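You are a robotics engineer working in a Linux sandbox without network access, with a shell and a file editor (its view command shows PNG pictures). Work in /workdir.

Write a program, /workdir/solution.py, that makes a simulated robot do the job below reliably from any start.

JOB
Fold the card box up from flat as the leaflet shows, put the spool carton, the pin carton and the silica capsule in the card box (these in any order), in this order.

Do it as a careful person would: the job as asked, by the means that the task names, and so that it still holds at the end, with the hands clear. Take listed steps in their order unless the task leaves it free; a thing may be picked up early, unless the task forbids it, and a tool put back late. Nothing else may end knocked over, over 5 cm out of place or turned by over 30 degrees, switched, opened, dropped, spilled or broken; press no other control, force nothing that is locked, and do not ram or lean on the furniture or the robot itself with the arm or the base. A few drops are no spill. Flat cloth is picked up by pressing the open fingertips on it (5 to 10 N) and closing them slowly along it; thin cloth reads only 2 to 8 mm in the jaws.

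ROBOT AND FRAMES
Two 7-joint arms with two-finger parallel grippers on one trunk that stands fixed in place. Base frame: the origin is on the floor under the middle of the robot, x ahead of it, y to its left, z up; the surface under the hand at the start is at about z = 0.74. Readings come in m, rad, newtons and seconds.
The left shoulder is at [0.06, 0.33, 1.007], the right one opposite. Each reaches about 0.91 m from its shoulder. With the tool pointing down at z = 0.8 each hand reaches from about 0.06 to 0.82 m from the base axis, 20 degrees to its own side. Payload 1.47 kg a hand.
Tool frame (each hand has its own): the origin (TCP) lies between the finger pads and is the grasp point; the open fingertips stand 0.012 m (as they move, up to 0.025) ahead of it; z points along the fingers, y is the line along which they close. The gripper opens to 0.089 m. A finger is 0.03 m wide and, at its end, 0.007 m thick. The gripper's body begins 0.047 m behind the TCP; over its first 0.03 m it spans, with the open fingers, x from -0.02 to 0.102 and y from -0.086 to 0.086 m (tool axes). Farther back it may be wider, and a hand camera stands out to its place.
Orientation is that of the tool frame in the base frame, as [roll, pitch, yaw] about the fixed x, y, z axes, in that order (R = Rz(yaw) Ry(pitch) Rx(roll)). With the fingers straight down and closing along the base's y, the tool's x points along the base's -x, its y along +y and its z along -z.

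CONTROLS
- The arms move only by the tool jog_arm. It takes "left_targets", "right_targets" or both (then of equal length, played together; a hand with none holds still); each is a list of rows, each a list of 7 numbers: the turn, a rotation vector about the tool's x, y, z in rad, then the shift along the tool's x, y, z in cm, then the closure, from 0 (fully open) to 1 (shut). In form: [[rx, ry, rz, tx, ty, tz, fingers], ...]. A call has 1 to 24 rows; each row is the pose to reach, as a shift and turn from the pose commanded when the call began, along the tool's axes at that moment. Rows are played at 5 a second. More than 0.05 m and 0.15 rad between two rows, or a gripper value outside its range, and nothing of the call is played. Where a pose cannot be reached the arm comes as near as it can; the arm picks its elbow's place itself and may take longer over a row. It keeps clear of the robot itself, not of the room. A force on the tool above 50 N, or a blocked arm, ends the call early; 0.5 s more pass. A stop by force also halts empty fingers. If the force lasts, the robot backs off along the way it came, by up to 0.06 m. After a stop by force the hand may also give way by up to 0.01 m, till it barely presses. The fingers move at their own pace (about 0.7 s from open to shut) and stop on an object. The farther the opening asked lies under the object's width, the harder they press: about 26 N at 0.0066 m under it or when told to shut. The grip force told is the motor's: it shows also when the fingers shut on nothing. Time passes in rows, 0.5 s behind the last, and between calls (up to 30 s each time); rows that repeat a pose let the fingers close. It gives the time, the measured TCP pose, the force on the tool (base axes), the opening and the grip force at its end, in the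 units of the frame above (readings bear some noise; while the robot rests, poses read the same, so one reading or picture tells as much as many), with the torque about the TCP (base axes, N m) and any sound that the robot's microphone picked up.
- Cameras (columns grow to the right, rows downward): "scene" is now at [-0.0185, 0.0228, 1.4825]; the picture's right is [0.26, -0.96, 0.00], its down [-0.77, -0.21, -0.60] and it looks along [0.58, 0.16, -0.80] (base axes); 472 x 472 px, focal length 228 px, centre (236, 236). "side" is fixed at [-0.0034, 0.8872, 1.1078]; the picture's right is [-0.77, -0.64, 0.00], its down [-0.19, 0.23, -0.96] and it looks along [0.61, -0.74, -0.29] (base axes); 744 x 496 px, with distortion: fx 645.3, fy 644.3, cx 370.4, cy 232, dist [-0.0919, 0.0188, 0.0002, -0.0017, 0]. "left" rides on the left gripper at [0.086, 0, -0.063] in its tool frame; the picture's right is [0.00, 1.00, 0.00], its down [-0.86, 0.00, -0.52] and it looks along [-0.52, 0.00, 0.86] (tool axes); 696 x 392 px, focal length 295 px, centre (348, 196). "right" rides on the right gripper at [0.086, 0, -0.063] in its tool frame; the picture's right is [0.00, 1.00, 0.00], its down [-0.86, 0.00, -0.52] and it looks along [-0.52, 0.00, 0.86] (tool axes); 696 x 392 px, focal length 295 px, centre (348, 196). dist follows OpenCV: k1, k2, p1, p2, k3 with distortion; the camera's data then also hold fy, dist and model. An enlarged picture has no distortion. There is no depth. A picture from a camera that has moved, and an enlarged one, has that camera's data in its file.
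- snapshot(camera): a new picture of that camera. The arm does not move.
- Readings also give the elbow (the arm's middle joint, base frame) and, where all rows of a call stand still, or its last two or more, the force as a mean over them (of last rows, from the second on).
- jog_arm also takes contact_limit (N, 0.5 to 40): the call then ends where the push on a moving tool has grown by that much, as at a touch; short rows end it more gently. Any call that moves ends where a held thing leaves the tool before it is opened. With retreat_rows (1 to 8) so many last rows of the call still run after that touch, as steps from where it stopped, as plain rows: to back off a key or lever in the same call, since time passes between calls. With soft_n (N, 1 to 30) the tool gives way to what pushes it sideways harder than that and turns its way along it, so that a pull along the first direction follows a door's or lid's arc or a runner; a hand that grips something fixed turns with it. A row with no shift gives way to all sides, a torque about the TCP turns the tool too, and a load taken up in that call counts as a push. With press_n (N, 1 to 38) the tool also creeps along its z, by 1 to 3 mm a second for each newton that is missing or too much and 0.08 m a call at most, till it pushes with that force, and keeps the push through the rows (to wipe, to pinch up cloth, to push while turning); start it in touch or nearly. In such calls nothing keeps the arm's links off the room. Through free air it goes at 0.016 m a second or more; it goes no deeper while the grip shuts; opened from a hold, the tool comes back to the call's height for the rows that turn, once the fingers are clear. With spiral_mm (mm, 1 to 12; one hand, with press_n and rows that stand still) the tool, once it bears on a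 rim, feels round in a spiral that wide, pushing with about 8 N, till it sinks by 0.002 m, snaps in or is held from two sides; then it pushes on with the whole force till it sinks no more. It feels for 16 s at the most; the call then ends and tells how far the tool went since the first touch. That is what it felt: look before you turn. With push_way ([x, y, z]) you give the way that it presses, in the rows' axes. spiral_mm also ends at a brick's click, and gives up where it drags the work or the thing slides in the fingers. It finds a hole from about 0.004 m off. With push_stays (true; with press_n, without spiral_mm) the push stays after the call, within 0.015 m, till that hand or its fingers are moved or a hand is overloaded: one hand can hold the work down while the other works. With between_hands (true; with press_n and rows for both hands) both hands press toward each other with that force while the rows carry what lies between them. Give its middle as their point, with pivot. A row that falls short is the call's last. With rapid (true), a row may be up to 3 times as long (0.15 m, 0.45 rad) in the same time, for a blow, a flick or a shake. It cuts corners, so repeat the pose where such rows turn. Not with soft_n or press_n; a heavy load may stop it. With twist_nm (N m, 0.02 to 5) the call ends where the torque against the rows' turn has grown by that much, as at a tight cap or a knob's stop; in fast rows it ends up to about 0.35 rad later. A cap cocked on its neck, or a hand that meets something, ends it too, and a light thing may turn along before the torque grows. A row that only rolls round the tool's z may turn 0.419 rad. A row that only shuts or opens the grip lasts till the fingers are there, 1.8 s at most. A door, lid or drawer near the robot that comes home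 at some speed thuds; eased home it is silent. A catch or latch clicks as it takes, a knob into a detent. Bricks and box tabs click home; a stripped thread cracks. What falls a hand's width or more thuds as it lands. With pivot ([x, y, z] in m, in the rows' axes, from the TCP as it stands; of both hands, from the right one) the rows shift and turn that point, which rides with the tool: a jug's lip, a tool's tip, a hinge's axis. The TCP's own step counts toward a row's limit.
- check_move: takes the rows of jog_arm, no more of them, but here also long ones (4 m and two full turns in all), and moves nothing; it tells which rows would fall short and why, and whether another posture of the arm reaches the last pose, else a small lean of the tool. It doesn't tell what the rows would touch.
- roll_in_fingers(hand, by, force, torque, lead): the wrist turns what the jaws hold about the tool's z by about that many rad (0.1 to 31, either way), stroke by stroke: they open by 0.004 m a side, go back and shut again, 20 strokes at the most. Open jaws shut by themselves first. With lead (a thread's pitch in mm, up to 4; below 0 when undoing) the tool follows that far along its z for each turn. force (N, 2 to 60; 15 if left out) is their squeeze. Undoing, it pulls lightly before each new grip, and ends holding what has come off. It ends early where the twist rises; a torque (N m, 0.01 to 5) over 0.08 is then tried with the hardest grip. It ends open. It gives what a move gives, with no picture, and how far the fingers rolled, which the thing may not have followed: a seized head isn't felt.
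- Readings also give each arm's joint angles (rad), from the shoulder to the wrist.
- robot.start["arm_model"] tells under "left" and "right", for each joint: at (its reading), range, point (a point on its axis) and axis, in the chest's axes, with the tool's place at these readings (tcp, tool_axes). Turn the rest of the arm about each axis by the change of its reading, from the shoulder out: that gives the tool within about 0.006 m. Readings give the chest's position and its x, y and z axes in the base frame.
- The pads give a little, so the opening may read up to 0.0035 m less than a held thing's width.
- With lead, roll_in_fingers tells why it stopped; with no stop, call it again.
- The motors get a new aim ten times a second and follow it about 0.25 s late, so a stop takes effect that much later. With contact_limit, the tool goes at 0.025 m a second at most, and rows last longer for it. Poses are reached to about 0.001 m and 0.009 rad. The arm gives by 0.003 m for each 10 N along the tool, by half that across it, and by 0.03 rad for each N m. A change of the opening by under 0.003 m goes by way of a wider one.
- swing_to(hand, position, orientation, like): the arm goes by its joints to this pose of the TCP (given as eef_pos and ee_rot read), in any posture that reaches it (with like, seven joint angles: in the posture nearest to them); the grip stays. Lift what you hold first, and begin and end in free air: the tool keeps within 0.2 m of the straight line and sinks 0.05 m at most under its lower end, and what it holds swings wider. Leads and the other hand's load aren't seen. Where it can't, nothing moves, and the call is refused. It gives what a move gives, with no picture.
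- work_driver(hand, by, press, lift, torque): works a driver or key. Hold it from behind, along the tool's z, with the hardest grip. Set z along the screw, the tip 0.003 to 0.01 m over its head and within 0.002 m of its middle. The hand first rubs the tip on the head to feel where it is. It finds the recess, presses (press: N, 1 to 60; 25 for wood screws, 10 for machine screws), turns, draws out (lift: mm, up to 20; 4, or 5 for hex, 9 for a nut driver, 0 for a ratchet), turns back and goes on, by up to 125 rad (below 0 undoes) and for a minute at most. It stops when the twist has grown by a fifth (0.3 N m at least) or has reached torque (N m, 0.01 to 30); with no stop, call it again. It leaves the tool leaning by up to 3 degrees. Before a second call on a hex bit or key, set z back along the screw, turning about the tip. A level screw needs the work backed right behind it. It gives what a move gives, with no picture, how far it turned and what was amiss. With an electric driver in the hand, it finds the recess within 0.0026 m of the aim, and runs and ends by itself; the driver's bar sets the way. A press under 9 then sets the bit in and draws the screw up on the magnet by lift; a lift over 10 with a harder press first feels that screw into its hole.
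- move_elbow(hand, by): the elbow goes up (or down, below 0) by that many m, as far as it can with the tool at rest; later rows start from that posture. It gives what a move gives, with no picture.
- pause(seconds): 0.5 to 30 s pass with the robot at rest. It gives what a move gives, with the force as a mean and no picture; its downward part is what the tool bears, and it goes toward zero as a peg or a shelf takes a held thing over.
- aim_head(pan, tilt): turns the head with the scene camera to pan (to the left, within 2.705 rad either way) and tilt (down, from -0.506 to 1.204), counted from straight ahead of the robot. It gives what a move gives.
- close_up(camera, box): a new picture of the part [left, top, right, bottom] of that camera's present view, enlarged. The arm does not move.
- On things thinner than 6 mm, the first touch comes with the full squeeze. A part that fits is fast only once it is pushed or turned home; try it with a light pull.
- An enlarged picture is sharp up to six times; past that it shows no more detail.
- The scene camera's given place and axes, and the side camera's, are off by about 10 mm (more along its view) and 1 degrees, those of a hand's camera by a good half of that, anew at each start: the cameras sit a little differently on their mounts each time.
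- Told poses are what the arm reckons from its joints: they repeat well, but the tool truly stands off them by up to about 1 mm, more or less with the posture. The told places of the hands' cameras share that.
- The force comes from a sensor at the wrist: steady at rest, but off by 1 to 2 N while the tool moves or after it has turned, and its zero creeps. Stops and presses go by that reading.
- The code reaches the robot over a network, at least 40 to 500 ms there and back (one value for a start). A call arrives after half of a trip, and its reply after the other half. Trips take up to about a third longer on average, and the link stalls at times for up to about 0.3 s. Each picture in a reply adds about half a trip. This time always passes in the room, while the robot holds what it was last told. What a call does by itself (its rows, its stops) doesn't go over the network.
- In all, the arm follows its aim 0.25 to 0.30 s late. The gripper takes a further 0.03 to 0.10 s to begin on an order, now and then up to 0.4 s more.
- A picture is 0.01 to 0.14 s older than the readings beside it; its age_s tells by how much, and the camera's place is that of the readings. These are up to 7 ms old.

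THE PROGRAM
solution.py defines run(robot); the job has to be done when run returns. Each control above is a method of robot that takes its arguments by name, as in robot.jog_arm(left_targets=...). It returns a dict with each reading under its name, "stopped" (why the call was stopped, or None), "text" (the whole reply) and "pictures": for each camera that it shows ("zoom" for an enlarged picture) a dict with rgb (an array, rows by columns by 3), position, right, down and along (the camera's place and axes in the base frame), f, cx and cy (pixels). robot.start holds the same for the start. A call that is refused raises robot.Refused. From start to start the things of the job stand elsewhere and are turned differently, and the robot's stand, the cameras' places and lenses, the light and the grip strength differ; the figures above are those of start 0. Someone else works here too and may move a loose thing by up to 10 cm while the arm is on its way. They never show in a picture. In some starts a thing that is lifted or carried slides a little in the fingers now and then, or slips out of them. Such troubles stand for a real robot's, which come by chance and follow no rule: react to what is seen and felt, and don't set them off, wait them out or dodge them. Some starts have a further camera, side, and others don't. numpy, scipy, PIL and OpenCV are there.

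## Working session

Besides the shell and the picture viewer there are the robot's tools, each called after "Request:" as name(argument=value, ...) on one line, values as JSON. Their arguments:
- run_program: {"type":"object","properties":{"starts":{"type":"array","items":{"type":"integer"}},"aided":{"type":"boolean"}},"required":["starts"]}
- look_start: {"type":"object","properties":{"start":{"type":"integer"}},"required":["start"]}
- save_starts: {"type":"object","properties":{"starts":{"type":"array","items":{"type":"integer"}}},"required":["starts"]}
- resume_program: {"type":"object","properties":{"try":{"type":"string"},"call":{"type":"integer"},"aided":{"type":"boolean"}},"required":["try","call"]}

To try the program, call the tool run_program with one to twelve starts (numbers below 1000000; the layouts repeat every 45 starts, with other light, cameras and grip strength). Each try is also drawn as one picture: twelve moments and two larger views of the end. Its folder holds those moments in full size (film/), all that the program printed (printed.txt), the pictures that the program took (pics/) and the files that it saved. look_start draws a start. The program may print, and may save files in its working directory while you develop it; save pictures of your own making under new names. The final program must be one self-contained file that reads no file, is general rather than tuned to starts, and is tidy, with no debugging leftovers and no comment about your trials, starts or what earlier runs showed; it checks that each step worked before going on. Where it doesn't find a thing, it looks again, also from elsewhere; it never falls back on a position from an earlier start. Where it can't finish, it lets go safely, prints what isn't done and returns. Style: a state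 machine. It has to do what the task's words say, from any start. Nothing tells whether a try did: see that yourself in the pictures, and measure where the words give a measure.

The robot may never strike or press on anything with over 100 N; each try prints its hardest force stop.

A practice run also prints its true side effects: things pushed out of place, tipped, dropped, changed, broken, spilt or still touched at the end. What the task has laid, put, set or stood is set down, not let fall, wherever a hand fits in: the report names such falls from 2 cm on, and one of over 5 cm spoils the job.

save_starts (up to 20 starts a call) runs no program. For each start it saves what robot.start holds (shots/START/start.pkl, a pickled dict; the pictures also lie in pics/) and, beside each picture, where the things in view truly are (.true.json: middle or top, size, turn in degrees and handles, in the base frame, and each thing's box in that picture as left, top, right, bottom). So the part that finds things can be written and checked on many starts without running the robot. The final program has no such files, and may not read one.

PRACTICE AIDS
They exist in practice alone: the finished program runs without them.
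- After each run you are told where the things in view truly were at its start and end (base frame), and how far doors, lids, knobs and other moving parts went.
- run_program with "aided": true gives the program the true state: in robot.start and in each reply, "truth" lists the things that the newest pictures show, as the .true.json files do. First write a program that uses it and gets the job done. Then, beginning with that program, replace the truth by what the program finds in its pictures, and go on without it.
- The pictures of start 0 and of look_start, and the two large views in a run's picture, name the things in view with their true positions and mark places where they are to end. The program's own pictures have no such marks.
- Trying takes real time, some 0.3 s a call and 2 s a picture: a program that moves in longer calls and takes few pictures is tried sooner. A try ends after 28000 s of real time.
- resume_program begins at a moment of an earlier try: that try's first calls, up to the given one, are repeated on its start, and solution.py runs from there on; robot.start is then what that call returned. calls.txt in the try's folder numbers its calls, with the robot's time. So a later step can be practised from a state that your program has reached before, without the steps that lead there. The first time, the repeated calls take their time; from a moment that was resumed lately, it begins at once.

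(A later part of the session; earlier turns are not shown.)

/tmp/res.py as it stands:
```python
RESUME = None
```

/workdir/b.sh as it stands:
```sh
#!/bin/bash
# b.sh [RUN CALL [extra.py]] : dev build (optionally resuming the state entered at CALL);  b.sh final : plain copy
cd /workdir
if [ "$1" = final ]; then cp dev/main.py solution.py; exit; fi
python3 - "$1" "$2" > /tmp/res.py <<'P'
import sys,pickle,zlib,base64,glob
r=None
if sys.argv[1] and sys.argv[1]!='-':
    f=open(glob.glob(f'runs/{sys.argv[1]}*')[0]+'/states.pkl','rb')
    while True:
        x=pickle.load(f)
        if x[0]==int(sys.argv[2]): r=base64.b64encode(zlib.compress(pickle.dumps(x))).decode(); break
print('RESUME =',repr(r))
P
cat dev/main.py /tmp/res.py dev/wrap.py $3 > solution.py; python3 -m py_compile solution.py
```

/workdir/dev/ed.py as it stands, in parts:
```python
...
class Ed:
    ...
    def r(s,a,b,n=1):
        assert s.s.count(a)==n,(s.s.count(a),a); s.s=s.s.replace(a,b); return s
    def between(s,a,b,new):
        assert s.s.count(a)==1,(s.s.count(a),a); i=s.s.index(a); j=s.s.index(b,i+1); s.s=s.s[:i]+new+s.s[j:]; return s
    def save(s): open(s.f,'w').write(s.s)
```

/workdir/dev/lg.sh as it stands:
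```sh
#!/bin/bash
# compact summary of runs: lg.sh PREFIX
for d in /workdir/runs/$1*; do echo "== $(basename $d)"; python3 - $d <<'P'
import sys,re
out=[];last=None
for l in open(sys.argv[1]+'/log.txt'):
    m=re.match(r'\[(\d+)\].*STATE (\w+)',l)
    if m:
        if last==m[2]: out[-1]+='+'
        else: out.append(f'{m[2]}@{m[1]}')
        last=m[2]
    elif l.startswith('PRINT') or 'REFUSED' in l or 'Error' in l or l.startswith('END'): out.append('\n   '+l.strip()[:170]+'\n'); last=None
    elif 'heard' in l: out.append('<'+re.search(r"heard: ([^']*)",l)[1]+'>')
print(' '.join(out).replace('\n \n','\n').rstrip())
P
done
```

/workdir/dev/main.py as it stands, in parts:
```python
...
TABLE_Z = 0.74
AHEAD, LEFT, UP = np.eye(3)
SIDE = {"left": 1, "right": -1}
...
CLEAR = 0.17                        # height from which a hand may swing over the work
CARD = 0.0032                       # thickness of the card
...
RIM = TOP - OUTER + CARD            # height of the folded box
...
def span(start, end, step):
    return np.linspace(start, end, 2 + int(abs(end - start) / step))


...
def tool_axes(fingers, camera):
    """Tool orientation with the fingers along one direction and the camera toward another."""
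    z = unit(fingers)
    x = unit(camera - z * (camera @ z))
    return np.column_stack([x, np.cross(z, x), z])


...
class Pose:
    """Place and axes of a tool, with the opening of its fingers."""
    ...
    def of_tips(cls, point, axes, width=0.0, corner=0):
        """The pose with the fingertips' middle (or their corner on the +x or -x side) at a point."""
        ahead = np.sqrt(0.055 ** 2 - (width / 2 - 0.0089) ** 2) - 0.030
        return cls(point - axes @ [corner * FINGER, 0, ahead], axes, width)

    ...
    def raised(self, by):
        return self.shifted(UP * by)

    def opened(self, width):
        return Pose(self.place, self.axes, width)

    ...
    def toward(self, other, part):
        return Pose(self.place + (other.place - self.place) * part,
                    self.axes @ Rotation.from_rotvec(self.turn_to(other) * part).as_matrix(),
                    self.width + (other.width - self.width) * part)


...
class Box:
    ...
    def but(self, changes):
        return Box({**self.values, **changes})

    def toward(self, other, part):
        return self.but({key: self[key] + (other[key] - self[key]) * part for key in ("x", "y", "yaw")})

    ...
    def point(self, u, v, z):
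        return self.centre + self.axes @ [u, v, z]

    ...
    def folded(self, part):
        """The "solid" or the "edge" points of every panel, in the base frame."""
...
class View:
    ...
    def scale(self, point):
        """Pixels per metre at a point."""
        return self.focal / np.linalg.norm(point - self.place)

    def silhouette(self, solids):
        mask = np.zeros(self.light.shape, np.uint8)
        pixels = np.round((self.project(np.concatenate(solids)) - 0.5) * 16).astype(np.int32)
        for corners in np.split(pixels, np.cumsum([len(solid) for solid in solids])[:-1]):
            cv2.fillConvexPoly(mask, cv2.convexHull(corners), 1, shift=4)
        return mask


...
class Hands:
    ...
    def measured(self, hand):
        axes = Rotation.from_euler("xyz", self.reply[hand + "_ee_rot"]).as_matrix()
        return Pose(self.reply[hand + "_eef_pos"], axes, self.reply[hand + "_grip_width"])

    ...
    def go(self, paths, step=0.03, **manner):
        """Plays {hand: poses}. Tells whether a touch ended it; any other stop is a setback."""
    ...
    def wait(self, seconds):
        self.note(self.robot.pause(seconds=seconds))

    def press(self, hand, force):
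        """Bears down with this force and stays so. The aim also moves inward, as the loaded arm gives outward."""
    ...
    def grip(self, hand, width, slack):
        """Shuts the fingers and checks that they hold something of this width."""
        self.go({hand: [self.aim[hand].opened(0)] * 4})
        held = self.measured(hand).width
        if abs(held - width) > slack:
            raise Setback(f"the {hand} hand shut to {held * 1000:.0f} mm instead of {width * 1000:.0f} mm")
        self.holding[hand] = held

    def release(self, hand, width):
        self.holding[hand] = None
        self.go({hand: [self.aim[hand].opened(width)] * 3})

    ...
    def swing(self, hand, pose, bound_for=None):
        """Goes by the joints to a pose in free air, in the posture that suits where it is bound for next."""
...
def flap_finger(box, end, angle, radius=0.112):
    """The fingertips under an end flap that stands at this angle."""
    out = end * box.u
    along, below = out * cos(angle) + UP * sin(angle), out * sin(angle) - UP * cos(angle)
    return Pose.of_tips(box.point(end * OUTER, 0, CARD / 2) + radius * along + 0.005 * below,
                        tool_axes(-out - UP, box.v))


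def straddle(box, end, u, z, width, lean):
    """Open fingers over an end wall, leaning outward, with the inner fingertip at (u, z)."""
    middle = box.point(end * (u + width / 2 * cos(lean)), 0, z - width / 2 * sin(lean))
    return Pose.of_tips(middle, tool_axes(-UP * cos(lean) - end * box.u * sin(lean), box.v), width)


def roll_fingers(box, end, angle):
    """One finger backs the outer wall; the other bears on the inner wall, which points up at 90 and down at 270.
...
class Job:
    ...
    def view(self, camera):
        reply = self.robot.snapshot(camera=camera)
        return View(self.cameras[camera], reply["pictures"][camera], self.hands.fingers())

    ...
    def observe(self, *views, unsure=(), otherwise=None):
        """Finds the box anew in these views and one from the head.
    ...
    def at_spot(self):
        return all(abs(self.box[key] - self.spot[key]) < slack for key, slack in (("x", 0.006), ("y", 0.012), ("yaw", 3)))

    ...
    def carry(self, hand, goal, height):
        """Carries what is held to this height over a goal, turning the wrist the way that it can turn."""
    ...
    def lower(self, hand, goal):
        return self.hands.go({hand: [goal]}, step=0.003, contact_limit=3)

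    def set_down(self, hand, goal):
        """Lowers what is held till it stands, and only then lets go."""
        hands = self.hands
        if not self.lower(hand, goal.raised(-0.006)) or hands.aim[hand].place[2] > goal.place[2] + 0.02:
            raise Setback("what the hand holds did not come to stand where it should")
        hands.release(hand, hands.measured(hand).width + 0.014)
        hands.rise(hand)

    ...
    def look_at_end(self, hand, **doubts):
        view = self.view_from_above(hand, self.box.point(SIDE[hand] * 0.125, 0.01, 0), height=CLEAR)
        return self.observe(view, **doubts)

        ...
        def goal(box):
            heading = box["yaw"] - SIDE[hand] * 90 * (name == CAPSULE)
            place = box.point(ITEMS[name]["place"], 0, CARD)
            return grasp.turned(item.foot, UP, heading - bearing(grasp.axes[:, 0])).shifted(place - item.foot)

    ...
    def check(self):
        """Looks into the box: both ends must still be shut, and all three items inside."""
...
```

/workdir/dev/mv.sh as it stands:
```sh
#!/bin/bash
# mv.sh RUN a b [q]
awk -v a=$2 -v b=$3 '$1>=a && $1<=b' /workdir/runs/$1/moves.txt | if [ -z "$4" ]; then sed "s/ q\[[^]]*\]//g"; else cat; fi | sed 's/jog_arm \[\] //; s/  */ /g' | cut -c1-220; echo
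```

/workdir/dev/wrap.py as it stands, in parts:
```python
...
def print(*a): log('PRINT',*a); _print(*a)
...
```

```bash
cd /workdir && cat dev/ed.py && cat > /tmp/e.py <<'P'
import sys; sys.path.insert(0,'/workdir/dev')
from ed import Ed
e=Ed()
e.r('''    def at_spot(self):
        return all(abs(self.box[key] - self.spot[key]) < slack for key, slack in (("x", 0.006), ("y", 0.012), ("yaw", 3)))
''','''    def at_spot(self, ease=1.0):
        slacks = {"x": 0.006, "y": 0.012, "yaw": 3}
        return all(abs(self.box[key] - self.spot[key]) < ease * slack for key, slack in slacks.items())
''')
e.r('if box[wall] < 30 and not self.at_spot():','if box[wall] < 30 and not self.at_spot(ease=1.6):')
# slide: predict
e.r('''        def stroke(hand, box):
            length = max(np.linalg.norm(box.point(u, 0, 0) - self.spot.point(u, 0, 0)) for u in (-0.14, 0.14))
            points = np.array([box.toward(self.spot, part).point(SIDE[hand] * 0.14, 0, CARD)
                               for part in np.linspace(0, min(1.05 + 0.004 / length, 0.2 / length), 5)])
''','''        length = max(np.linalg.norm(box.point(u, 0, 0) - self.spot.point(u, 0, 0)) for u in (-0.14, 0.14))
        way = [box.toward(self.spot, part) for part in np.linspace(0, min(1.05 + 0.004 / length, 0.2 / length), 5)]

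        def stroke(hand):
            points = np.array([moved.point(SIDE[hand] * 0.14, 0, CARD) for moved in way])
''')
e.r('''            return "fold_wall"

        length = max''','''            return "fold_wall"
        length = max''')
e.r('''        for hand in SIDE:
            over = stroke(hand, box)[0]
            if np.linalg.norm(over.place - hands.aim[hand].place) > 0.15:
                hands.swing(hand, over.raised(CLEAR - 0.02))
        hands.go({hand: [stroke(hand, box)[0].raised(0.025)] * 3 for hand in SIDE})
        if np.linalg.norm(self.observe().centre - box.centre) > 0.015:
            return "make_room"
        strokes = {hand: stroke(hand, box) for hand in SIDE}
''','''        strokes = {hand: stroke(hand) for hand in SIDE}
        for hand, path in strokes.items():
            if np.linalg.norm(path[0].place - hands.aim[hand].place) > 0.15:
                hands.swing(hand, path[0].raised(CLEAR - 0.02))
        hands.go({hand: [path[0].raised(0.025)] * 3 for hand, path in strokes.items()})
        if np.linalg.norm(self.observe().centre - box.centre) > 0.015:
            return "make_room"
''')
e.r('''step=0.007, press_n=7)
''','''step=0.007, press_n=7)
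        self.box = box.toward(way[-1], 0.8)
''')
# observe sanity
e.r('''        if area > 25e-4:
''','''        if area > 25e-4 or max(card_area(box, view) for view in views) < 60e-4:
''')
e.r('''def find_blank(view):''','''def card_area(box, view):
    """The area in which a view shows card where the box should be."""
    return np.sum((view.card > 0.5) & (view.silhouette(box.folded("solid")) > 0)) / view.scale(box.centre) ** 2


def find_blank(view):''')
# roll
e.between('''        if box["outer", end] < 80:
            if box["top", end] + box["inner", end] < 45:''','''    # ------------------------------------------------------------ packing''','''        hooked = box["outer", end] >= 80
        if hooked:
            path = [roll_fingers(box, end, angle) for angle in span(200, 270, 5)]
        elif box["top", end] + box["inner", end] < 45:
            path = [flap_finger(box, end, 22, 0.16)] + [flap_finger(box, end, angle) for angle in span(22, 100, 8)]
            path += [roll_fingers(box, end, angle) for angle in span(110, 270, 5)]
        else:
            path = [flap_finger(box, end, 15, 0.1)] + [flap_finger(box, end, angle, 0.055) for angle in span(30, 88, 8)]
            path += [straddle(box, end, 0.103, 0.085, 0.04, 75), straddle(box, end, 0.08, 0.088, 0.062, 60)]
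            path += [roll_fingers(box, end, angle) for angle in span(175, 270, 5)]
        hands.swing(hand, path[0].raised(0.11))
        self.box = box.but(sprung)
        hands.go({hand: [path[0].raised(0.09)] * 2 + path}, step=0.015)
        hands.grip(hand, 3 * CARD, 0.003)
        self.box = box.but(dict.fromkeys(creases, 90))
        hands.release(hand, 0.0075)
        hands.go({hand: [hands.aim[hand].raised(-0.007)] * 2}, step=0.002)
        hands.go({hand: [hands.aim[hand].raised(0.002).opened(0.012)] * 2})
        hands.release(hand, 0.03)
        box = self.look_at_end(hand, otherwise=sprung)
        if box["outer", end] < 80:
            return "roll_end"
        top = Pose.of_tips(box.point(end * 0.0995, 0, RIM), tool_axes(-UP, box.v))
        hands.go({hand: [top.raised(0.04)] * 2 + [top.raised(0.01), top.raised(0.002)]})
        hands.press(hand, 23)
        hands.wait(2)
        flush = hands.measured(hand).place[2] < top.place[2] - 0.001
        if self.look_at_end(hand, otherwise=sprung)["outer", end] >= 80 and (hands.clicks or (hooked and flush)):
            self.locked.add(hand)
        hands.clicks = 0
        return "roll_end"

''')
# withdraw: put back
e.r('''        """Sets down what is carried, lets go and takes both hands aside; the steadying hand goes last."""''','''        """Puts back what is carried, lets go and takes both hands aside; the steadying hand goes last."""''')
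e.r('''                if hands.holding[hand] and hand != self.holder:
                    self.lower(hand, hands.aim[hand].raised(TABLE_Z + 0.025 - hands.aim[hand].place[2]))
            except (Setback, self.robot.Refused) as setback:
                print(f"setting down: {setback}")''','''                if (hands.holding[hand] or 0) > 0.02:
                    self.carry(hand, self.picked_at, RIM + 0.015)
                    self.set_down(hand, self.picked_at)
            except (Setback, self.robot.Refused) as setback:
                print(f"putting back: {setback}")''')
e.r('self.holder = self.held_wall = None','self.holder = self.held_wall = self.picked_at = None')
e.r('''        hands.grip(hand, item.width, 0.005)
        return item, grasp.opened(0)
''','''        hands.grip(hand, item.width, 0.005 + 0.025 * abs(grasp.axes[2, 1]))
        self.picked_at = grasp.opened(0)
        return item, self.picked_at
''')
e.r('''    def lower(self, hand, goal):
        return self.hands.go({hand: [goal]}, step=0.003, contact_limit=3)

''','')
e.r('''        if not self.lower(hand, goal.raised(-0.006)) or hands.aim[hand].place[2] > goal.place[2] + 0.02:
''','''        touched = hands.go({hand: [goal.raised(-0.006)]}, step=0.003, contact_limit=3)
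        if not touched or hands.aim[hand].place[2] > goal.place[2] + 0.02:
''')
e.save()
P
python3 /tmp/e.py && sed -n '/def roll_end/,/def inside/p' dev/main.py | tail -22; python3 -c "
import numpy as np
print(0.74+0.0662+np.sqrt(0.055**2-0.0089**2)-0.03)"; ./b.sh
```

```text
import sys
class Ed:
    def __init__(s,f='/workdir/dev/main.py'): s.f=f; s.s=open(f).read()
    def r(s,a,b,n=1):
        assert s.s.count(a)==n,(s.s.count(a),a); s.s=s.s.replace(a,b); return s
    def between(s,a,b,new):
        assert s.s.count(a)==1,(s.s.count(a),a); i=s.s.index(a); j=s.s.index(b,i+1); s.s=s.s[:i]+new+s.s[j:]; return s
    def save(s): open(s.f,'w').write(s.s)
        hands.grip(hand, 3 * CARD, 0.003)
        self.box = box.but(dict.fromkeys(creases, 90))
        hands.release(hand, 0.0075)
        hands.go({hand: [hands.aim[hand].raised(-0.007)] * 2}, step=0.002)
        hands.go({hand: [hands.aim[hand].raised(0.002).opened(0.012)] * 2})
        hands.release(hand, 0.03)
        box = self.look_at_end(hand, otherwise=sprung)
        if box["outer", end] < 80:
            return "roll_end"
        top = Pose.of_tips(box.point(end * 0.0995, 0, RIM), tool_axes(-UP, box.v))
        hands.go({hand: [top.raised(0.04)] * 2 + [top.raised(0.01), top.raised(0.002)]})
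        hands.press(hand, 23)
        hands.wait(2)
        flush = hands.measured(hand).place[2] < top.place[2] - 0.001
        if self.look_at_end(hand, otherwise=sprung)["outer", end] >= 80 and (hands.clicks or (hooked and flush)):
            self.locked.add(hand)
        hands.clicks = 0
        return "roll_end"

    # ------------------------------------------------------------ packing

    def inside(self, item):
0.8304751324272912
```

Request:
run_program(starts=[39,42,15,19], aided=true)

```text
start 39: the program ran to its end; ended at 836 s after 387 calls; force stops 0; side effects: none; picture: runs/031_start39/film.png
truly, at the start (base frame, m): card box middle [0.579, 0.063, 0.741], turned -56.0 degrees; spool carton middle [0.438, 0.408, 0.756], turned -14.0 degrees; card box inside top [0.583, 0.065, 0.743], turned -56.0 degrees; pin carton middle [0.51, -0.244, 0.756], turned -11.0 degrees; silica capsule middle [0.59, -0.242, 0.757], turned -9.0 degrees; card box right front ear middle [0.573, -0.103, 0.741], turned to 0.0 degrees (shut 90.0, open 0.0); card box left wall top middle [0.483, 0.209, 0.741], turned to 0.0 degrees (shut 90.0, open 0.0); card box left inner wall middle [0.464, 0.237, 0.741], turned to 0.0 degrees (shut 90.0, open 0.0); card box left front ear middle [0.424, 0.122, 0.741], turned to 0.0 degrees (shut 90.0, open 0.0); card box left outer wall middle [0.502, 0.18, 0.741], turned to 0.0 degrees (shut 90.0, open 0.0); card box front wall middle [0.497, 0.009, 0.741], turned to 0.0 degrees (shut 90.0, open 0.0); card box left back ear middle [0.585, 0.229, 0.741], turned to 0.0 degrees (shut 90.0, open 0.0); card box right outer wall middle [0.657, -0.054, 0.741], turned to 0.0 degrees (shut 90.0, open 0.0);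 card box right wall top middle [0.676, -0.083, 0.741], turned to 0.0 degrees (shut 90.0, open 0.0); card box right inner wall middle [0.695, -0.111, 0.741], turned to 0.0 degrees (shut 90.0, open 0.0); card box back wall middle [0.661, 0.117, 0.741], turned to 0.0 degrees (shut 90.0, open 0.0)
truly, at the end (base frame, m): card box middle [0.47, 0.051, 0.741], turned 88.0 degrees; spool carton middle [0.471, 0.099, 0.759], turned -92.0 degrees; card box inside top [0.466, 0.051, 0.743], turned 88.0 degrees; pin carton middle [0.469, 0.005, 0.759], turned -92.0 degrees; silica capsule middle [0.47, 0.051, 0.76], turned 62.0 degrees; punch holder middle [0.506, 0.805, 0.76], turned -90.0 degrees; card box right wall top middle [0.473, 0.156, 0.804], turned to 93.9 degrees (shut 90.0, open 0.0); card box right back ear middle [0.435, 0.157, 0.773], turned to 89.6 degrees (shut 90.0, open 0.0); card box right outer wall middle [0.473, 0.16, 0.773], turned to 89.6 degrees (shut 90.0, open 0.0); card box right inner wall middle [0.473, 0.153, 0.773], turned to 85.5 degrees (shut 90.0, open 0.0)
truly, parts that move: card box right front ear turns from 90 (shut) to 0 (open) degrees: 0 at the start, -55.5 to 155.9 on the way, 89.6 at the end; card box left wall top turns from 90 (shut) to 0 (open) degrees: 0 at the start, 0 to 92.8 on the way, 92.7 at the end; card box left inner wall turns from 90 (shut) to 0 (open) degrees: 0 at the start, 0 to 109.1 on the way, 86.7 at the end; card box left front ear turns from 90 (shut) to 0 (open) degrees: 0 at the start, -55.5 to 155.2 on the way, 89.6 at the end; card box left outer wall turns from 90 (shut) to 0 (open) degrees: 0 at the start, 0 to 90.4 on the way, 89.6 at the end; card box front wall turns from 90 (shut) to 0 (open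) degrees: 0 at the start, 0 to 154.1 on the way, 87.8 at the end; card box left back ear turns from 90 (shut) to 0 (open) degrees: 0 at the start, -53.9 to 149.6 on the way, 89.6 at the end; card box right outer wall turns from 90 (shut) to 0 (open) degrees: 0 at the start, 0 to 90.4 on the way, 89.6 at the end
The box is folded and holds the spool carton, the pin carton and the silica capsule.

start 42: the program ran to its end; ended at 620 s after 360 calls; force stops 0; side effects: none; picture: runs/031_start42/film.png
truly, at the start (base frame, m): card box middle [0.635, 0.093, 0.741], turned 90.0 degrees; spool carton middle [0.434, 0.348, 0.756], turned 1.0 degrees; card box inside top [0.631, 0.093, 0.743], turned 90.0 degrees; pin carton middle [0.782, -0.177, 0.756], turned 2.0 degrees; silica capsule middle [0.684, -0.26, 0.757], turned 3.0 degrees; card box right back ear middle [0.538, 0.228, 0.741], turned to 0.0 degrees (shut 90.0, open 0.0); card box back wall middle [0.537, 0.093, 0.741], turned to 0.0 degrees (shut 90.0, open 0.0); card box right outer wall middle [0.635, 0.233, 0.741], turned to 0.0 degrees (shut 90.0, open 0.0); card box right wall top middle [0.635, 0.268, 0.741], turned to 0.0 degrees (shut 90.0, open 0.0); card box right inner wall middle [0.635, 0.303, 0.741], turned to 0.0 degrees (shut 90.0, open 0.0); card box left back ear middle [0.538, -0.041, 0.741], turned to 0.0 degrees (shut 90.0, open 0.0); card box right front ear middle [0.732, 0.228, 0.741], turned to 0.0 degrees (shut 90.0, open 0.0); card box left outer wall middle [0.635, -0.047, 0.741], turned to 0.0 degrees (shut 90.0, open 0.0); card box front wall middle [0.733, 0.094, 0.741], turned to 0.0 degrees (shut 90.0, open 0.0)
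truly, at the end (base frame, m): card box middle [0.457, 0.039, 0.741], turned -84.0 degrees; spool carton middle [0.452, 0.083, 0.759], turned -83.0 degrees; card box inside top [0.461, 0.039, 0.743], turned -84.0 degrees; pin carton middle [0.463, -0.016, 0.759], turned -83.0 degrees; silica capsule middle [0.455, 0.038, 0.76], turned 105.0 degrees; punch holder middle [0.506, 0.755, 0.76], turned -90.0 degrees; card box left wall top middle [0.445, 0.143, 0.804], turned to 93.7 degrees (shut 90.0, open 0.0); card box left front ear middle [0.408, 0.139, 0.773], turned to 89.6 degrees (shut 90.0, open 0.0); card box left outer wall middle [0.445, 0.146, 0.773], turned to 89.6 degrees (shut 90.0, open 0.0); card box left inner wall middle [0.446, 0.139, 0.773], turned to 85.6 degrees (shut 90.0, open 0.0)
truly, parts that move: card box right back ear turns from 90 (shut) to 0 (open) degrees: 0 at the start, -44.8 to 152.9 on the way, 89.6 at the end; card box back wall turns from 90 (shut) to 0 (open) degrees: 0 at the start, 0 to 151.1 on the way, 87.4 at the end; card box right outer wall turns from 90 (shut) to 0 (open) degrees: 0 at the start, 0 to 90.4 on the way, 89.6 at the end; card box right wall top turns from 90 (shut) to 0 (open) degrees: 0 at the start, 0 to 94.7 on the way, 94.5 at the end; card box right inner wall turns from 90 (shut) to 0 (open) degrees: 0 at the start, 0 to 110.2 on the way, 84.8 at the end; card box left back ear turns from 90 (shut) to 0 (open) degrees: 0 at the start, -44.8 to 154.2 on the way, 89.6 at the end; card box right front ear turns from 90 (shut) to 0 (open) degrees: 0 at the start, -49.2 to 150.3 on the way, 89.6 at the end; card box left outer wall turns from 90 (shut) to 0 (open) degrees: 0 at the start, -0.1 to 90.4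 on the way, 89.6 at the end
The box is folded and holds the spool carton, the pin carton and the silica capsule.

start 15: the program ran to its end; ended at 942 s after 446 calls; force stops 1, the hardest at 50 N; side effects: none; picture: runs/031_start15/film.png
truly, at the start (base frame, m): card box middle [0.603, 0.107, 0.741], turned 49.0 degrees; spool carton middle [0.654, 0.411, 0.756], turned 62.0 degrees; card box inside top [0.6, 0.11, 0.743], turned 49.0 degrees; pin carton middle [0.564, -0.245, 0.756], turned 2.0 degrees; silica capsule middle [0.816, -0.248, 0.757], turned 34.0 degrees; card box right back ear middle [0.619, 0.272, 0.741], turned to 0.0 degrees (shut 90.0, open 0.0); card box back wall middle [0.529, 0.172, 0.741], turned to 0.0 degrees (shut 90.0, open 0.0); card box right outer wall middle [0.695, 0.212, 0.741], turned to 0.0 degrees (shut 90.0, open 0.0); card box right wall top middle [0.718, 0.238, 0.741], turned to 0.0 degrees (shut 90.0, open 0.0); card box right inner wall middle [0.741, 0.264, 0.741], turned to 0.0 degrees (shut 90.0, open 0.0); card box left inner wall middle [0.465, -0.05, 0.741], turned to 0.0 degrees (shut 90.0, open 0.0); card box left wall top middle [0.488, -0.024, 0.741], turned to 0.0 degrees (shut 90.0, open 0.0); card box left outer wall middle [0.511, 0.002, 0.741], turned to 0.0 degrees (shut 90.0, open 0.0); card box left front ear middle [0.587, -0.058, 0.741], turned to 0.0 degrees (shut 90.0, open 0.0); card box right front ear middle [0.765, 0.144, 0.741], turned to 0.0 degrees (shut 90.0, open 0.0); card box left back ear middle [0.441, 0.069, 0.741], turned to 0.0 degrees (shut 90.0, open 0.0)
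truly, at the end (base frame, m): card box middle [0.507, 0.038, 0.741], turned -99.0 degrees; spool carton middle [0.514, 0.084, 0.759], turned 79.0 degrees; card box inside top [0.511, 0.037, 0.743], turned -99.0 degrees; pin carton middle [0.498, -0.009, 0.759], turned -101.0 degrees; silica capsule middle [0.505, 0.04, 0.76], turned 111.0 degrees; punch holder middle [0.556, 0.705, 0.76], turned -90.0 degrees
truly, parts that move: card box right back ear turns from 90 (shut) to 0 (open) degrees: 0 at the start, -41.9 to 153.7 on the way, 89.6 at the end; card box back wall turns from 90 (shut) to 0 (open) degrees: 0 at the start, 0 to 150.4 on the way, 87.4 at the end; card box right outer wall turns from 90 (shut) to 0 (open) degrees: 0 at the start, 0 to 90.4 on the way, 89.6 at the end; card box right wall top turns from 90 (shut) to 0 (open) degrees: 0 at the start, 0 to 94.8 on the way, 94.2 at the end; card box right inner wall turns from 90 (shut) to 0 (open) degrees: 0 at the start, 0 to 109.5 on the way, 85.1 at the end; card box left inner wall turns from 90 (shut) to 0 (open) degrees: 0 at the start, 0 to 108.9 on the way, 84.6 at the end; card box left wall top turns from 90 (shut) to 0 (open) degrees: 0 at the start, 0 to 94.9 on the way, 94.7 at the end; card box left outer wall turns from 90 (shut) to 0 (open) degrees: 0 at the start, 0 to 90.4 on the way, 89.6 at the end
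make_room: the right hand lost what it held
roll_end: the left hand found nothing firm to press on
roll_end: the left hand found nothing firm to press on
roll_end: an arm was held up (stopped in row 3 (left hand): the force on the tool passed its limit at 50 N (the readings are from after the stop); the commanded pose is now the measured one)
The box is folded and holds the spool carton, the pin carton and the silica capsule.

start 19: the program ran to its end; ended at 637 s after 359 calls; force stops 0; side effects: none; picture: runs/031_start19/film.png
truly, at the start (base frame, m): card box middle [0.647, 0.04, 0.741], turned -108.0 degrees; spool carton middle [0.635, 0.45, 0.756], turned -53.0 degrees; card box inside top [0.65, 0.039, 0.743], turned -108.0 degrees; pin carton middle [0.572, -0.258, 0.756], turned 103.0 degrees; silica capsule middle [0.787, -0.246, 0.757], turned 44.0 degrees; card box right inner wall middle [0.581, -0.159, 0.741], turned to 0.0 degrees (shut 90.0, open 0.0); card box right wall top middle [0.592, -0.126, 0.741], turned to 0.0 degrees (shut 90.0, open 0.0); card box right outer wall middle [0.603, -0.093, 0.741], turned to 0.0 degrees (shut 90.0, open 0.0); card box right front ear middle [0.513, -0.058, 0.741], turned to 0.0 degrees (shut 90.0, open 0.0); card box left front ear middle [0.597, 0.198, 0.741], turned to 0.0 degrees (shut 90.0, open 0.0); card box right back ear middle [0.696, -0.118, 0.741], turned to 0.0 degrees (shut 90.0, open 0.0); card box front wall middle [0.553, 0.071, 0.741], turned to 0.0 degrees (shut 90.0, open 0.0); card box left outer wall middle [0.69, 0.173, 0.741], turned to 0.0 degrees (shut 90.0, open 0.0); card box left wall top middle [0.701, 0.206, 0.741], turned to 0.0 degrees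 (shut 90.0, open 0.0); card box left inner wall middle [0.712, 0.239, 0.741], turned to 0.0 degrees (shut 90.0, open 0.0); card box back wall middle [0.74, 0.009, 0.741], turned to 0.0 degrees (shut 90.0, open 0.0)
truly, at the end (base frame, m): card box middle [0.511, 0.038, 0.741], turned 97.0 degrees; spool carton middle [0.505, 0.085, 0.759], turned -82.0 degrees; card box inside top [0.507, 0.038, 0.743], turned 97.0 degrees; pin carton middle [0.517, -0.008, 0.759], turned 98.0 degrees; silica capsule middle [0.509, 0.04, 0.76], turned 143.0 degrees; punch holder middle [0.556, 0.755, 0.76], turned -90.0 degrees; card box right wall top middle [0.499, 0.143, 0.804], turned to 94.6 degrees (shut 90.0, open 0.0)
truly, parts that move: card box right inner wall turns from 90 (shut) to 0 (open) degrees: 0 at the start, 0 to 109.4 on the way, 84.8 at the end; card box right wall top turns from 90 (shut) to 0 (open) degrees: 0 at the start, 0 to 94.8 on the way, 94.6 at the end; card box right outer wall turns from 90 (shut) to 0 (open) degrees: 0 at the start, 0 to 90.4 on the way, 89.6 at the end; card box right front ear turns from 90 (shut) to 0 (open) degrees: 0 at the start, -46.4 to 153.5 on the way, 89.6 at the end; card box left front ear turns from 90 (shut) to 0 (open) degrees: 0 at the start, -46.4 to 154.7 on the way, 89.6 at the end; card box right back ear turns from 90 (shut) to 0 (open) degrees: 0 at the start, -44.7 to 151.4 on the way, 89.6 at the end; card box front wall turns from 90 (shut) to 0 (open) degrees: 0 at the start, 0 to 151.5 on the way, 87.6 at the end; card box left outer wall turns from 90 (shut) to 0 (open) degrees: 0 at the start, 0 to 90.4 on the way, 89.6 at the end
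The box is folded and holds the spool carton, the pin carton and the silica capsule.
```

```bash
cd /workdir; dev/lg.sh 031; sed -n '/STATE make_room/,/STATE slide/p' runs/031_start15/log.txt | head -30 | cut -c1-200;  sed -n '/STATE roll_end/,/STATE pack/p' runs/031_start15/log.txt | cut -c1-230 | sed -E 's/ E[lr][fb]=[0-9/-]*//g'
```

```text
== 031_start15
survey@0 make_room@23 
   PRINT make_room: the right hand lost what it held
 make_room@39 slide@43++ fold_wall@59 make_room@80 turn_box@85+ fold_wall@98 make_room@117 fold_ear@122++++ raise_end@199++ roll_end@232 <click, click>+ <click, click> 
   PRINT roll_end: the left hand found nothing firm to press on
 roll_end@292 
   PRINT roll_end: the left hand found nothing firm to press on
 roll_end@321 
   PRINT roll_end: an arm was held up (stopped in row 3 (left hand): the force on the tool passed its limit at 50 N (the readings are from after the stop); the commanded pos
 roll_end@350+ pack@379+++ check@442 
   PRINT The box is folded and holds the spool carton, the pin carton and the silica capsule.
   END 446 941.8 real 919
== 031_start19
survey@0 make_room@23+ slide@44++ fold_wall@60 make_room@82 turn_box@87+ fold_wall@100 make_room@118 fold_ear@123++++ raise_end@200++ roll_end@233 <click, click>+ <click, click>+ pack@292+++ check@355 
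   PRINT The box is folded and holds the spool carton, the pin carton and the silica capsule.
   END 359 637.1 real 687
== 031_start39
survey@0 make_room@23++ slide@61++++ fold_wall@89 make_room@110 turn_box@115+ fold_wall@128 make_room@146 fold_ear@151++++ raise_end@228++ roll_end@261 <click, click>+ <click, click>+ pack@320+++ check@383 
   PRINT The box is folded and holds the spool carton, the pin carton and the silica capsule.
   END 387 835.8 real 790
== 031_start42
survey@0 
   REFUSED swing_to it found no way there; nothing moved {'hand': 'right', 'position': [0.33, -0.52, 0.98], 'like': [-0.6060437986164334, -0.48933620135379907, -0.0055929916
 make_room@24+ slide@45++ fold_wall@61 make_room@82 turn_box@87+ fold_wall@100 make_room@118 fold_ear@123++++ raise_end@200++ roll_end@233 <click, click>+ <click, click>+ pack@292+++ check@355 
   PRINT The box is folded and holds the spool carton, the pin carton and the silica capsule.
   END 359 620.4 real 678
[23] t=39 STATE make_room clicks 0
  [24] obs [0.0] 0.3s (0.602,0.106,-42.5) err(-0.5,-0.7,-1.5) 
  [25] item spool carton [0.6605 0.4107] -28 err [ 6.5 -0.3] -0 z0.756 tilt 0
  [26] item pin carton [ 0.5559 -0.2453] -89 err [-8.1 -0.3] -1 z0.756 tilt 0
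  [27] item silica capsule [ 0.8102 -0.254 ] 60 err [-5.8 -6. ] -0 z0.757 tilt 0
  [30] item pin carton [ 0.5626 -0.2454] -89 err [-1.4 -0.4] -1 z0.756 tilt 0
  [32] item pin carton [ 0.5624 -0.2454] -89 err [-1.6 -0.4] -1 z0.756 tilt 0
   ![37] jog_arm ['stopped in row 6 (right hand): the held thing left the tool; the commanded pose is now the measured one']
PRINT make_room: the right hand lost what it held
[39] t=70 STATE make_room clicks 0
  [40] obs [0.0] 0.2s (0.603,0.106,-42.5) err(-0.4,-0.7,-1.5) 
  [41] item spool carton [0.6607 0.4107] -28 err [ 6.7 -0.3] -0 z0.756 tilt 0
  [42] item pin carton [ 0.6224 -0.2976] -2 err [-8.6 -1.6] -2 z0.756 tilt 0
  [43] item silica capsule [ 0.8103 -0.254 ] 60 err [-5.7 -6. ] -0 z0.757 tilt 0
[43] t=70 STATE slide clicks 0
[80] t=158 STATE make_room clicks 0
  [82] obs [0.2] 0.3s (0.516,0.039,-0.5) err(-2.5,1.5,-1.5) Wf=90/88 Elf=-21/-20 Erf=-20/-20
  [83] item spool carton [0.6608 0.4107] -28 err [ 6.8 -0.3] -0 z0.756 tilt 0
  [84] item pin carton [ 0.6225 -0.2977] -2 err [-8.5 -1.7] -2 z0.756 tilt 0
  [85] item silica capsule [ 0.8102 -0.254 ] 60 err [-5.8 -6. ] -0 z0.757 tilt 0
[85] t=163 STATE turn_box clicks 0
  [86] obs [0.2] 0.2s (0.515,0.040,-0.5) err(-2.6,1.5,-1.5) Wf=91/88 Elf=-21/-20 Erf=-20/-20
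  [90] obs [3.0, 0.2] 0.4s (0.517,0.039,-0.4) err(-0.9,1.1,-1.3) Wf=90/88 Elf=-22/-20 Erf=-19/-20
[96] t=191 STATE turn_box clicks 0
  [98] obs [0.2] 0.3s (0.517,0.039,-0.8) err(-2.1,1.3,-0.8) Wb=89/88 Elb=-21/-20 Erb=-21/-20
[98] t=194 STATE fold_wall clicks 0
  [101] obs [1.4, 0.1] 0.4s (0.518,0.038,-0.9) err(-1.0,-0.5,-1.2) Wb=89/88 Elb=-21/-20 Erb=-21/-20
  [117] obs [1.3, 0.1] 0.6s (0.514,0.041,-0.6) err(-1.4,0.2,-1.3) Wf=90/89 Wb=89/88 Elf=-24/-23 Elb=-21/-20 Erf=-22/-23 Erb=-21/-20
[117] t=243 STATE make_room clicks 0
  [119] obs [0.1] 0.2s (0.512,0.042,-0.8) err(-2.5,1.3,-1.8) Wf=91/89 Wb=88/88 Elf=-23/-23 Elb=-21/-20 Erf=-22/-23 Erb=-21/-20
[232] t=497 STATE roll_end clicks 0
  [235] obs [0.3, 0.2] 0.4s (0.507,0.043,-7.3) err(1.2,4.5,-1.0) Wf=88/88 Wb=92/88 Ol=48/48 Or=45/48
   ![242] jog_arm ['heard: click, click']
  [248] obs [0.0, 0.0] 0.4s (0.507,0.040,-7.0) err(0.4,1.5,-0.9) Wf=89/88 Wb=91/88 Ol=48/48 Or=88/90 Tr=89/80 Ir=90/99
  [258] obs [0.0, 0.0] 0.2s (0.507,0.040,-7.2) err(0.6,1.0,-1.1) Wf=89/88 Wb=91/88 Ol=47/48 Or=89/90 Tr=89/95 Ir=90/85
[258] t=551 STATE roll_end clicks 0
  [265] obs [0.0, 0.0] 0.3s (0.506,0.038,-7.1) err(0.0,-0.3,-1.0) Wf=90/88 Wb=87/88 Ol=46/48 Or=90/90 Tr=88/95 Ir=90/85
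  [270] obs [0.0, 0.0] 0.4s (0.503,0.037,-8.2) err(-3.2,-0.8,-1.3) Wf=89/88 Wb=88/88 Ol=46/48 Or=88/90 Tr=89/95 Ir=90/85
   ![275] jog_arm ['heard: click, click']
  [283] obs [0.0, 0.1] 0.3s (0.503,0.036,-8.2) err(-3.5,-1.5,-1.2) Wf=89/88 Wb=88/88 Ol=87/90 Tl=89/81 Il=90/99 Or=89/90 Tr=89/95 Ir=90/85
PRINT roll_end: the left hand found nothing firm to press on
[292] t=633 STATE roll_end clicks 2
  [296] obs [0.0, 0.0] 0.3s (0.507,0.037,-8.1) err(0.7,-0.3,-1.2) Wf=90/88 Wb=88/88 Ol=88/90 Tl=89/94 Il=90/85 Or=90/90 Tr=88/95 Ir=90/85
  [301] obs [0.0, 0.0] 0.4s (0.503,0.036,-9.1) err(-2.9,-1.2,-1.1) Wf=88/88 Wb=88/88 Ol=87/90 Tl=89/94 Il=90/85 Or=88/90 Tr=88/95 Ir=90/85
  [312] obs [0.0, 0.1] 0.3s (0.502,0.035,-9.2) err(-3.5,-1.8,-1.2) Wf=88/88 Wb=87/88 Ol=86/90 Tl=89/91 Il=90/88 Or=88/90 Tr=89/94 Ir=90/85
PRINT roll_end: the left hand found nothing firm to press on
[321] t=694 STATE roll_end clicks 2
  [325] obs [0.0, 0.0] 0.4s (0.507,0.037,-9.1) err(1.1,-0.3,-1.1) Wf=90/88 Wb=88/87 Ol=88/90 Tl=89/94 Il=90/85 Or=90/90 Tr=88/94 Ir=90/85
  [330] obs [0.0, 0.0] 0.4s (0.503,0.035,-10.3) err(-3.5,-1.5,-1.2) Wf=88/88 Wb=88/87 Ol=86/90 Tl=89/94 Il=90/85 Or=88/90 Tr=88/94 Ir=90/85
  [341] obs [0.0, 0.0] 0.4s (0.504,0.035,-10.3) err(-3.2,-1.2,-1.2) Wf=89/88 Wb=88/87 Ol=87/90 Tl=89/92 Il=90/88 Or=89/90 Tr=89/94 Ir=90/85
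   ![345] jog_arm ['stopped in row 3 (left hand): the force on the tool passed its limit at 50 N (the readings are from after the stop); the commanded pose is now the measured one']
PRINT roll_end: an arm was held up (stopped in row 3 (left hand): the force on the tool passed its limit at 50 N (the readings are from after the stop); the commanded pose is now the measured one)
[350] t=756 STATE roll_end clicks 2
  [354] obs [0.0, 0.0] 0.4s (0.507,0.039,-9.5) err(0.7,-0.4,-0.8) Wf=90/88 Wb=88/87 Ol=88/90 Tl=89/95 Il=90/84 Or=89/90 Tr=88/94 Ir=90/85
  [359] obs [0.0, 0.0] 0.2s (0.504,0.037,-10.5) err(-3.2,-0.8,-1.0) Wf=88/88 Wb=88/87 Ol=87/90 Tl=89/95 Il=90/84 Or=88/90 Tr=88/94 Ir=90/85
  [370] obs [0.0, 0.0] 0.3s (0.504,0.037,-10.6) err(-2.9,-1.2,-1.1) Wf=89/88 Wb=88/87 Ol=87/90 Tl=89/91 Il=90/89 Or=89/90 Tr=89/94 Ir=90/85
  [379] obs [0.0, 0.0] 0.2s (0.504,0.037,-10.6) err(-3.3,-1.3,-1.1) Wf=88/88 Wb=88/87 Ol=87/90 Tl=89/95 Il=90/85 Or=88/90 Tr=89/94 Ir=90/85
[379] t=810 STATE roll_end clicks 0
[379] t=810 STATE pack clicks 0
```

```bash
cd /workdir && dev/mv.sh 031_start15 33 39; dev/mv.sh 031_start15 238 254; dev/mv.sh 031_start15 284 289;  dev/mv.sh 031_start15 342 346; for r in 031_start15 031_start19 031_start42 031_start39 030_start14 030_start32 030_start36; do grep -E "survey \[" runs/$r/log.txt | sed -E 's/.*\] \(/(/'; grep -E "obs" runs/$r/log.txt | grep -oE "T[lr]=[0-9]+/(7|8)[0-9] I[lr]=[0-9]+/[0-9]+" | tr '\n' ' '; echo; done
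```

```text
33 56.5 jog_arm ['contact_limit'] r [ 0.5626 -0.2452 0.7778] F[ 0.1 0.6 -0.3] w0.0600
34 58.6 r [ 0.5628 -0.2453 0.778 ] F[0.6 0.3 0.5] w0.0323
35 60.5 r [ 0.5627 -0.2452 0.778 ] F[0.2 0.3 0.2] w0.0320
36 64.6 r [ 0.6301 -0.2953 0.8199] F[-0.2 0.6 -2.4] w0.0320
37 66.7 jog_arm ['contact_limit'] r [ 0.6303 -0.2953 0.8074] F[-0.2 0. -0.3] w0.0000
38 68.4 r [ 0.6305 -0.2953 0.91 ] F[-0.4 0. -0.4] w0.0000
39 70.5 swing_to r [ 0.3299 -0.52 0.9798] F[0. 0. 0.5] w0.0000

238 516.6 r [ 0.4947 -0.0547 0.8044] F[-1.5 1. 2.1] w0.0736
239 521.7 r [ 0.4947 -0.0615 0.788 ] F[-1.7 -2.5 3.9] w0.0144
240 523.6 r [ 0.4947 -0.0626 0.7881] F[-1.6 -5. 3.2] w0.0096
241 525.1 r [ 0.4947 -0.0626 0.788 ] F[-1.4 -3.7 3.7] w0.0099
242 527.6 r [ 0.4949 -0.0626 0.7855] F[-3.5 -6.2 12. ] w0.0099
243 528.9 r [ 0.4931 -0.0626 0.7794] F[-0.2 -2.5 -1.7] w0.0128
244 530.7 r [ 0.4944 -0.0608 0.7821] F[-0.6 0.6 0.2] w0.0296
245 532.6 r [ 0.4944 -0.0601 0.9105] F[-0.4 0.4 0.2] w0.0296
246 534.2 swing_to r [ 0.5017 -0.0815 0.9096] F[-0.4 0.4 -0.3] w0.0296
249 537.8 r [ 0.4945 -0.0579 0.8322] F[-0.8 0. 0. ] w0.0000
250 540.3 r [ 0.4934 -0.0588 0.8304] F[ 2.6 2.3 12.6] w0.0000
251 542.0 r [ 0.493 -0.059 0.8298] F[ 3.9 2.8 17.4] w0.0000
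252 543.6 r [ 0.4929 -0.0589 0.8289] F[ 4.6 3.5 19.9] w0.0000
253 544.9 r [ 0.493 -0.0588 0.8281] F[ 1.7 2.3 23.3] w0.0000
254 547.8 pause l [0.4448 0.1056 0.7904] F[ 0. -1.1 0.2] w0.0029 | r [ 0.493 -0.0588 0.8281] F[ 1.7 2.3 23.6] w0.0000

284 613.4 l [0.5165 0.1342 0.8327] F[ 0. 0.2 -0.4] w0.0000
285 615.9 l [0.514 0.1342 0.8288] F[ 2.9 -2.8 9.6] w0.0000
286 617.8 l [0.5136 0.1343 0.8263] F[ 4.6 -3.5 14.9] w0.0000
287 619.5 l [0.5091 0.1339 0.8222] F[-0.7 -4.2 17.6] w0.0000
288 621.4 l [0.5056 0.1383 0.9108] F[-0.1 0.2 -0.5] w0.0000
289 624.5 swing_to l [0.3309 0.52 0.9803] F[ 0. 0.3 -0.6] w0.0000

342 737.0 l [0.5211 0.1329 0.8324] F[-0.1 0.2 -0.6] w0.0000
343 739.6 l [0.519 0.1338 0.8291] F[ 3.6 -1.7 8.6] w0.0000
344 741.7 l [0.5189 0.1338 0.8282] F[ 4.5 -1.4 17.3] w0.0000
345 743.7 l [0.515 0.132 0.8223] F[-0.3 -1.2 -0.6] w0.0000
346 745.2 l [0.5155 0.1319 0.9098] F[ 0. 0.2 -1. ] w0.0000

(0.602,0.106,-42.5) err(-0.5,-0.6,-1.5) 
Tr=89/80 Ir=90/99 Tl=89/81 Il=90/99 
(0.646,0.041,-17.3) err(-0.6,1.2,0.7) 
Tr=89/80 Ir=90/99 Tl=90/80 Il=90/100 
(0.633,0.094,1.0) err(-1.8,0.6,1.0) 
Tr=89/80 Ir=90/99 Tl=89/81 Il=90/98 
(0.580,0.064,33.1) err(0.6,0.9,-0.7) 
Tr=90/77 Ir=90/102 Tl=89/79 Il=90/100 
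(0.619,0.151,43.1) err(-0.1,1.5,0.2) 
Tr=82/80 Ir=98/99 Tl=82/79 Il=98/100 
(0.472,-0.129,-52.3) err(0.9,1.1,-0.2) 
Tr=82/80 Ir=98/100 Tl=82/79 Il=98/100 
(0.579,-0.052,-5.6) err(0.2,-0.2,0.4) 
Tr=82/70 Ir=98/108 Tr=89/70 Ir=90/108 Tr=89/70 Ir=90/108 Tr=89/70 Ir=90/108 Tl=81/81 Il=98/98 
```

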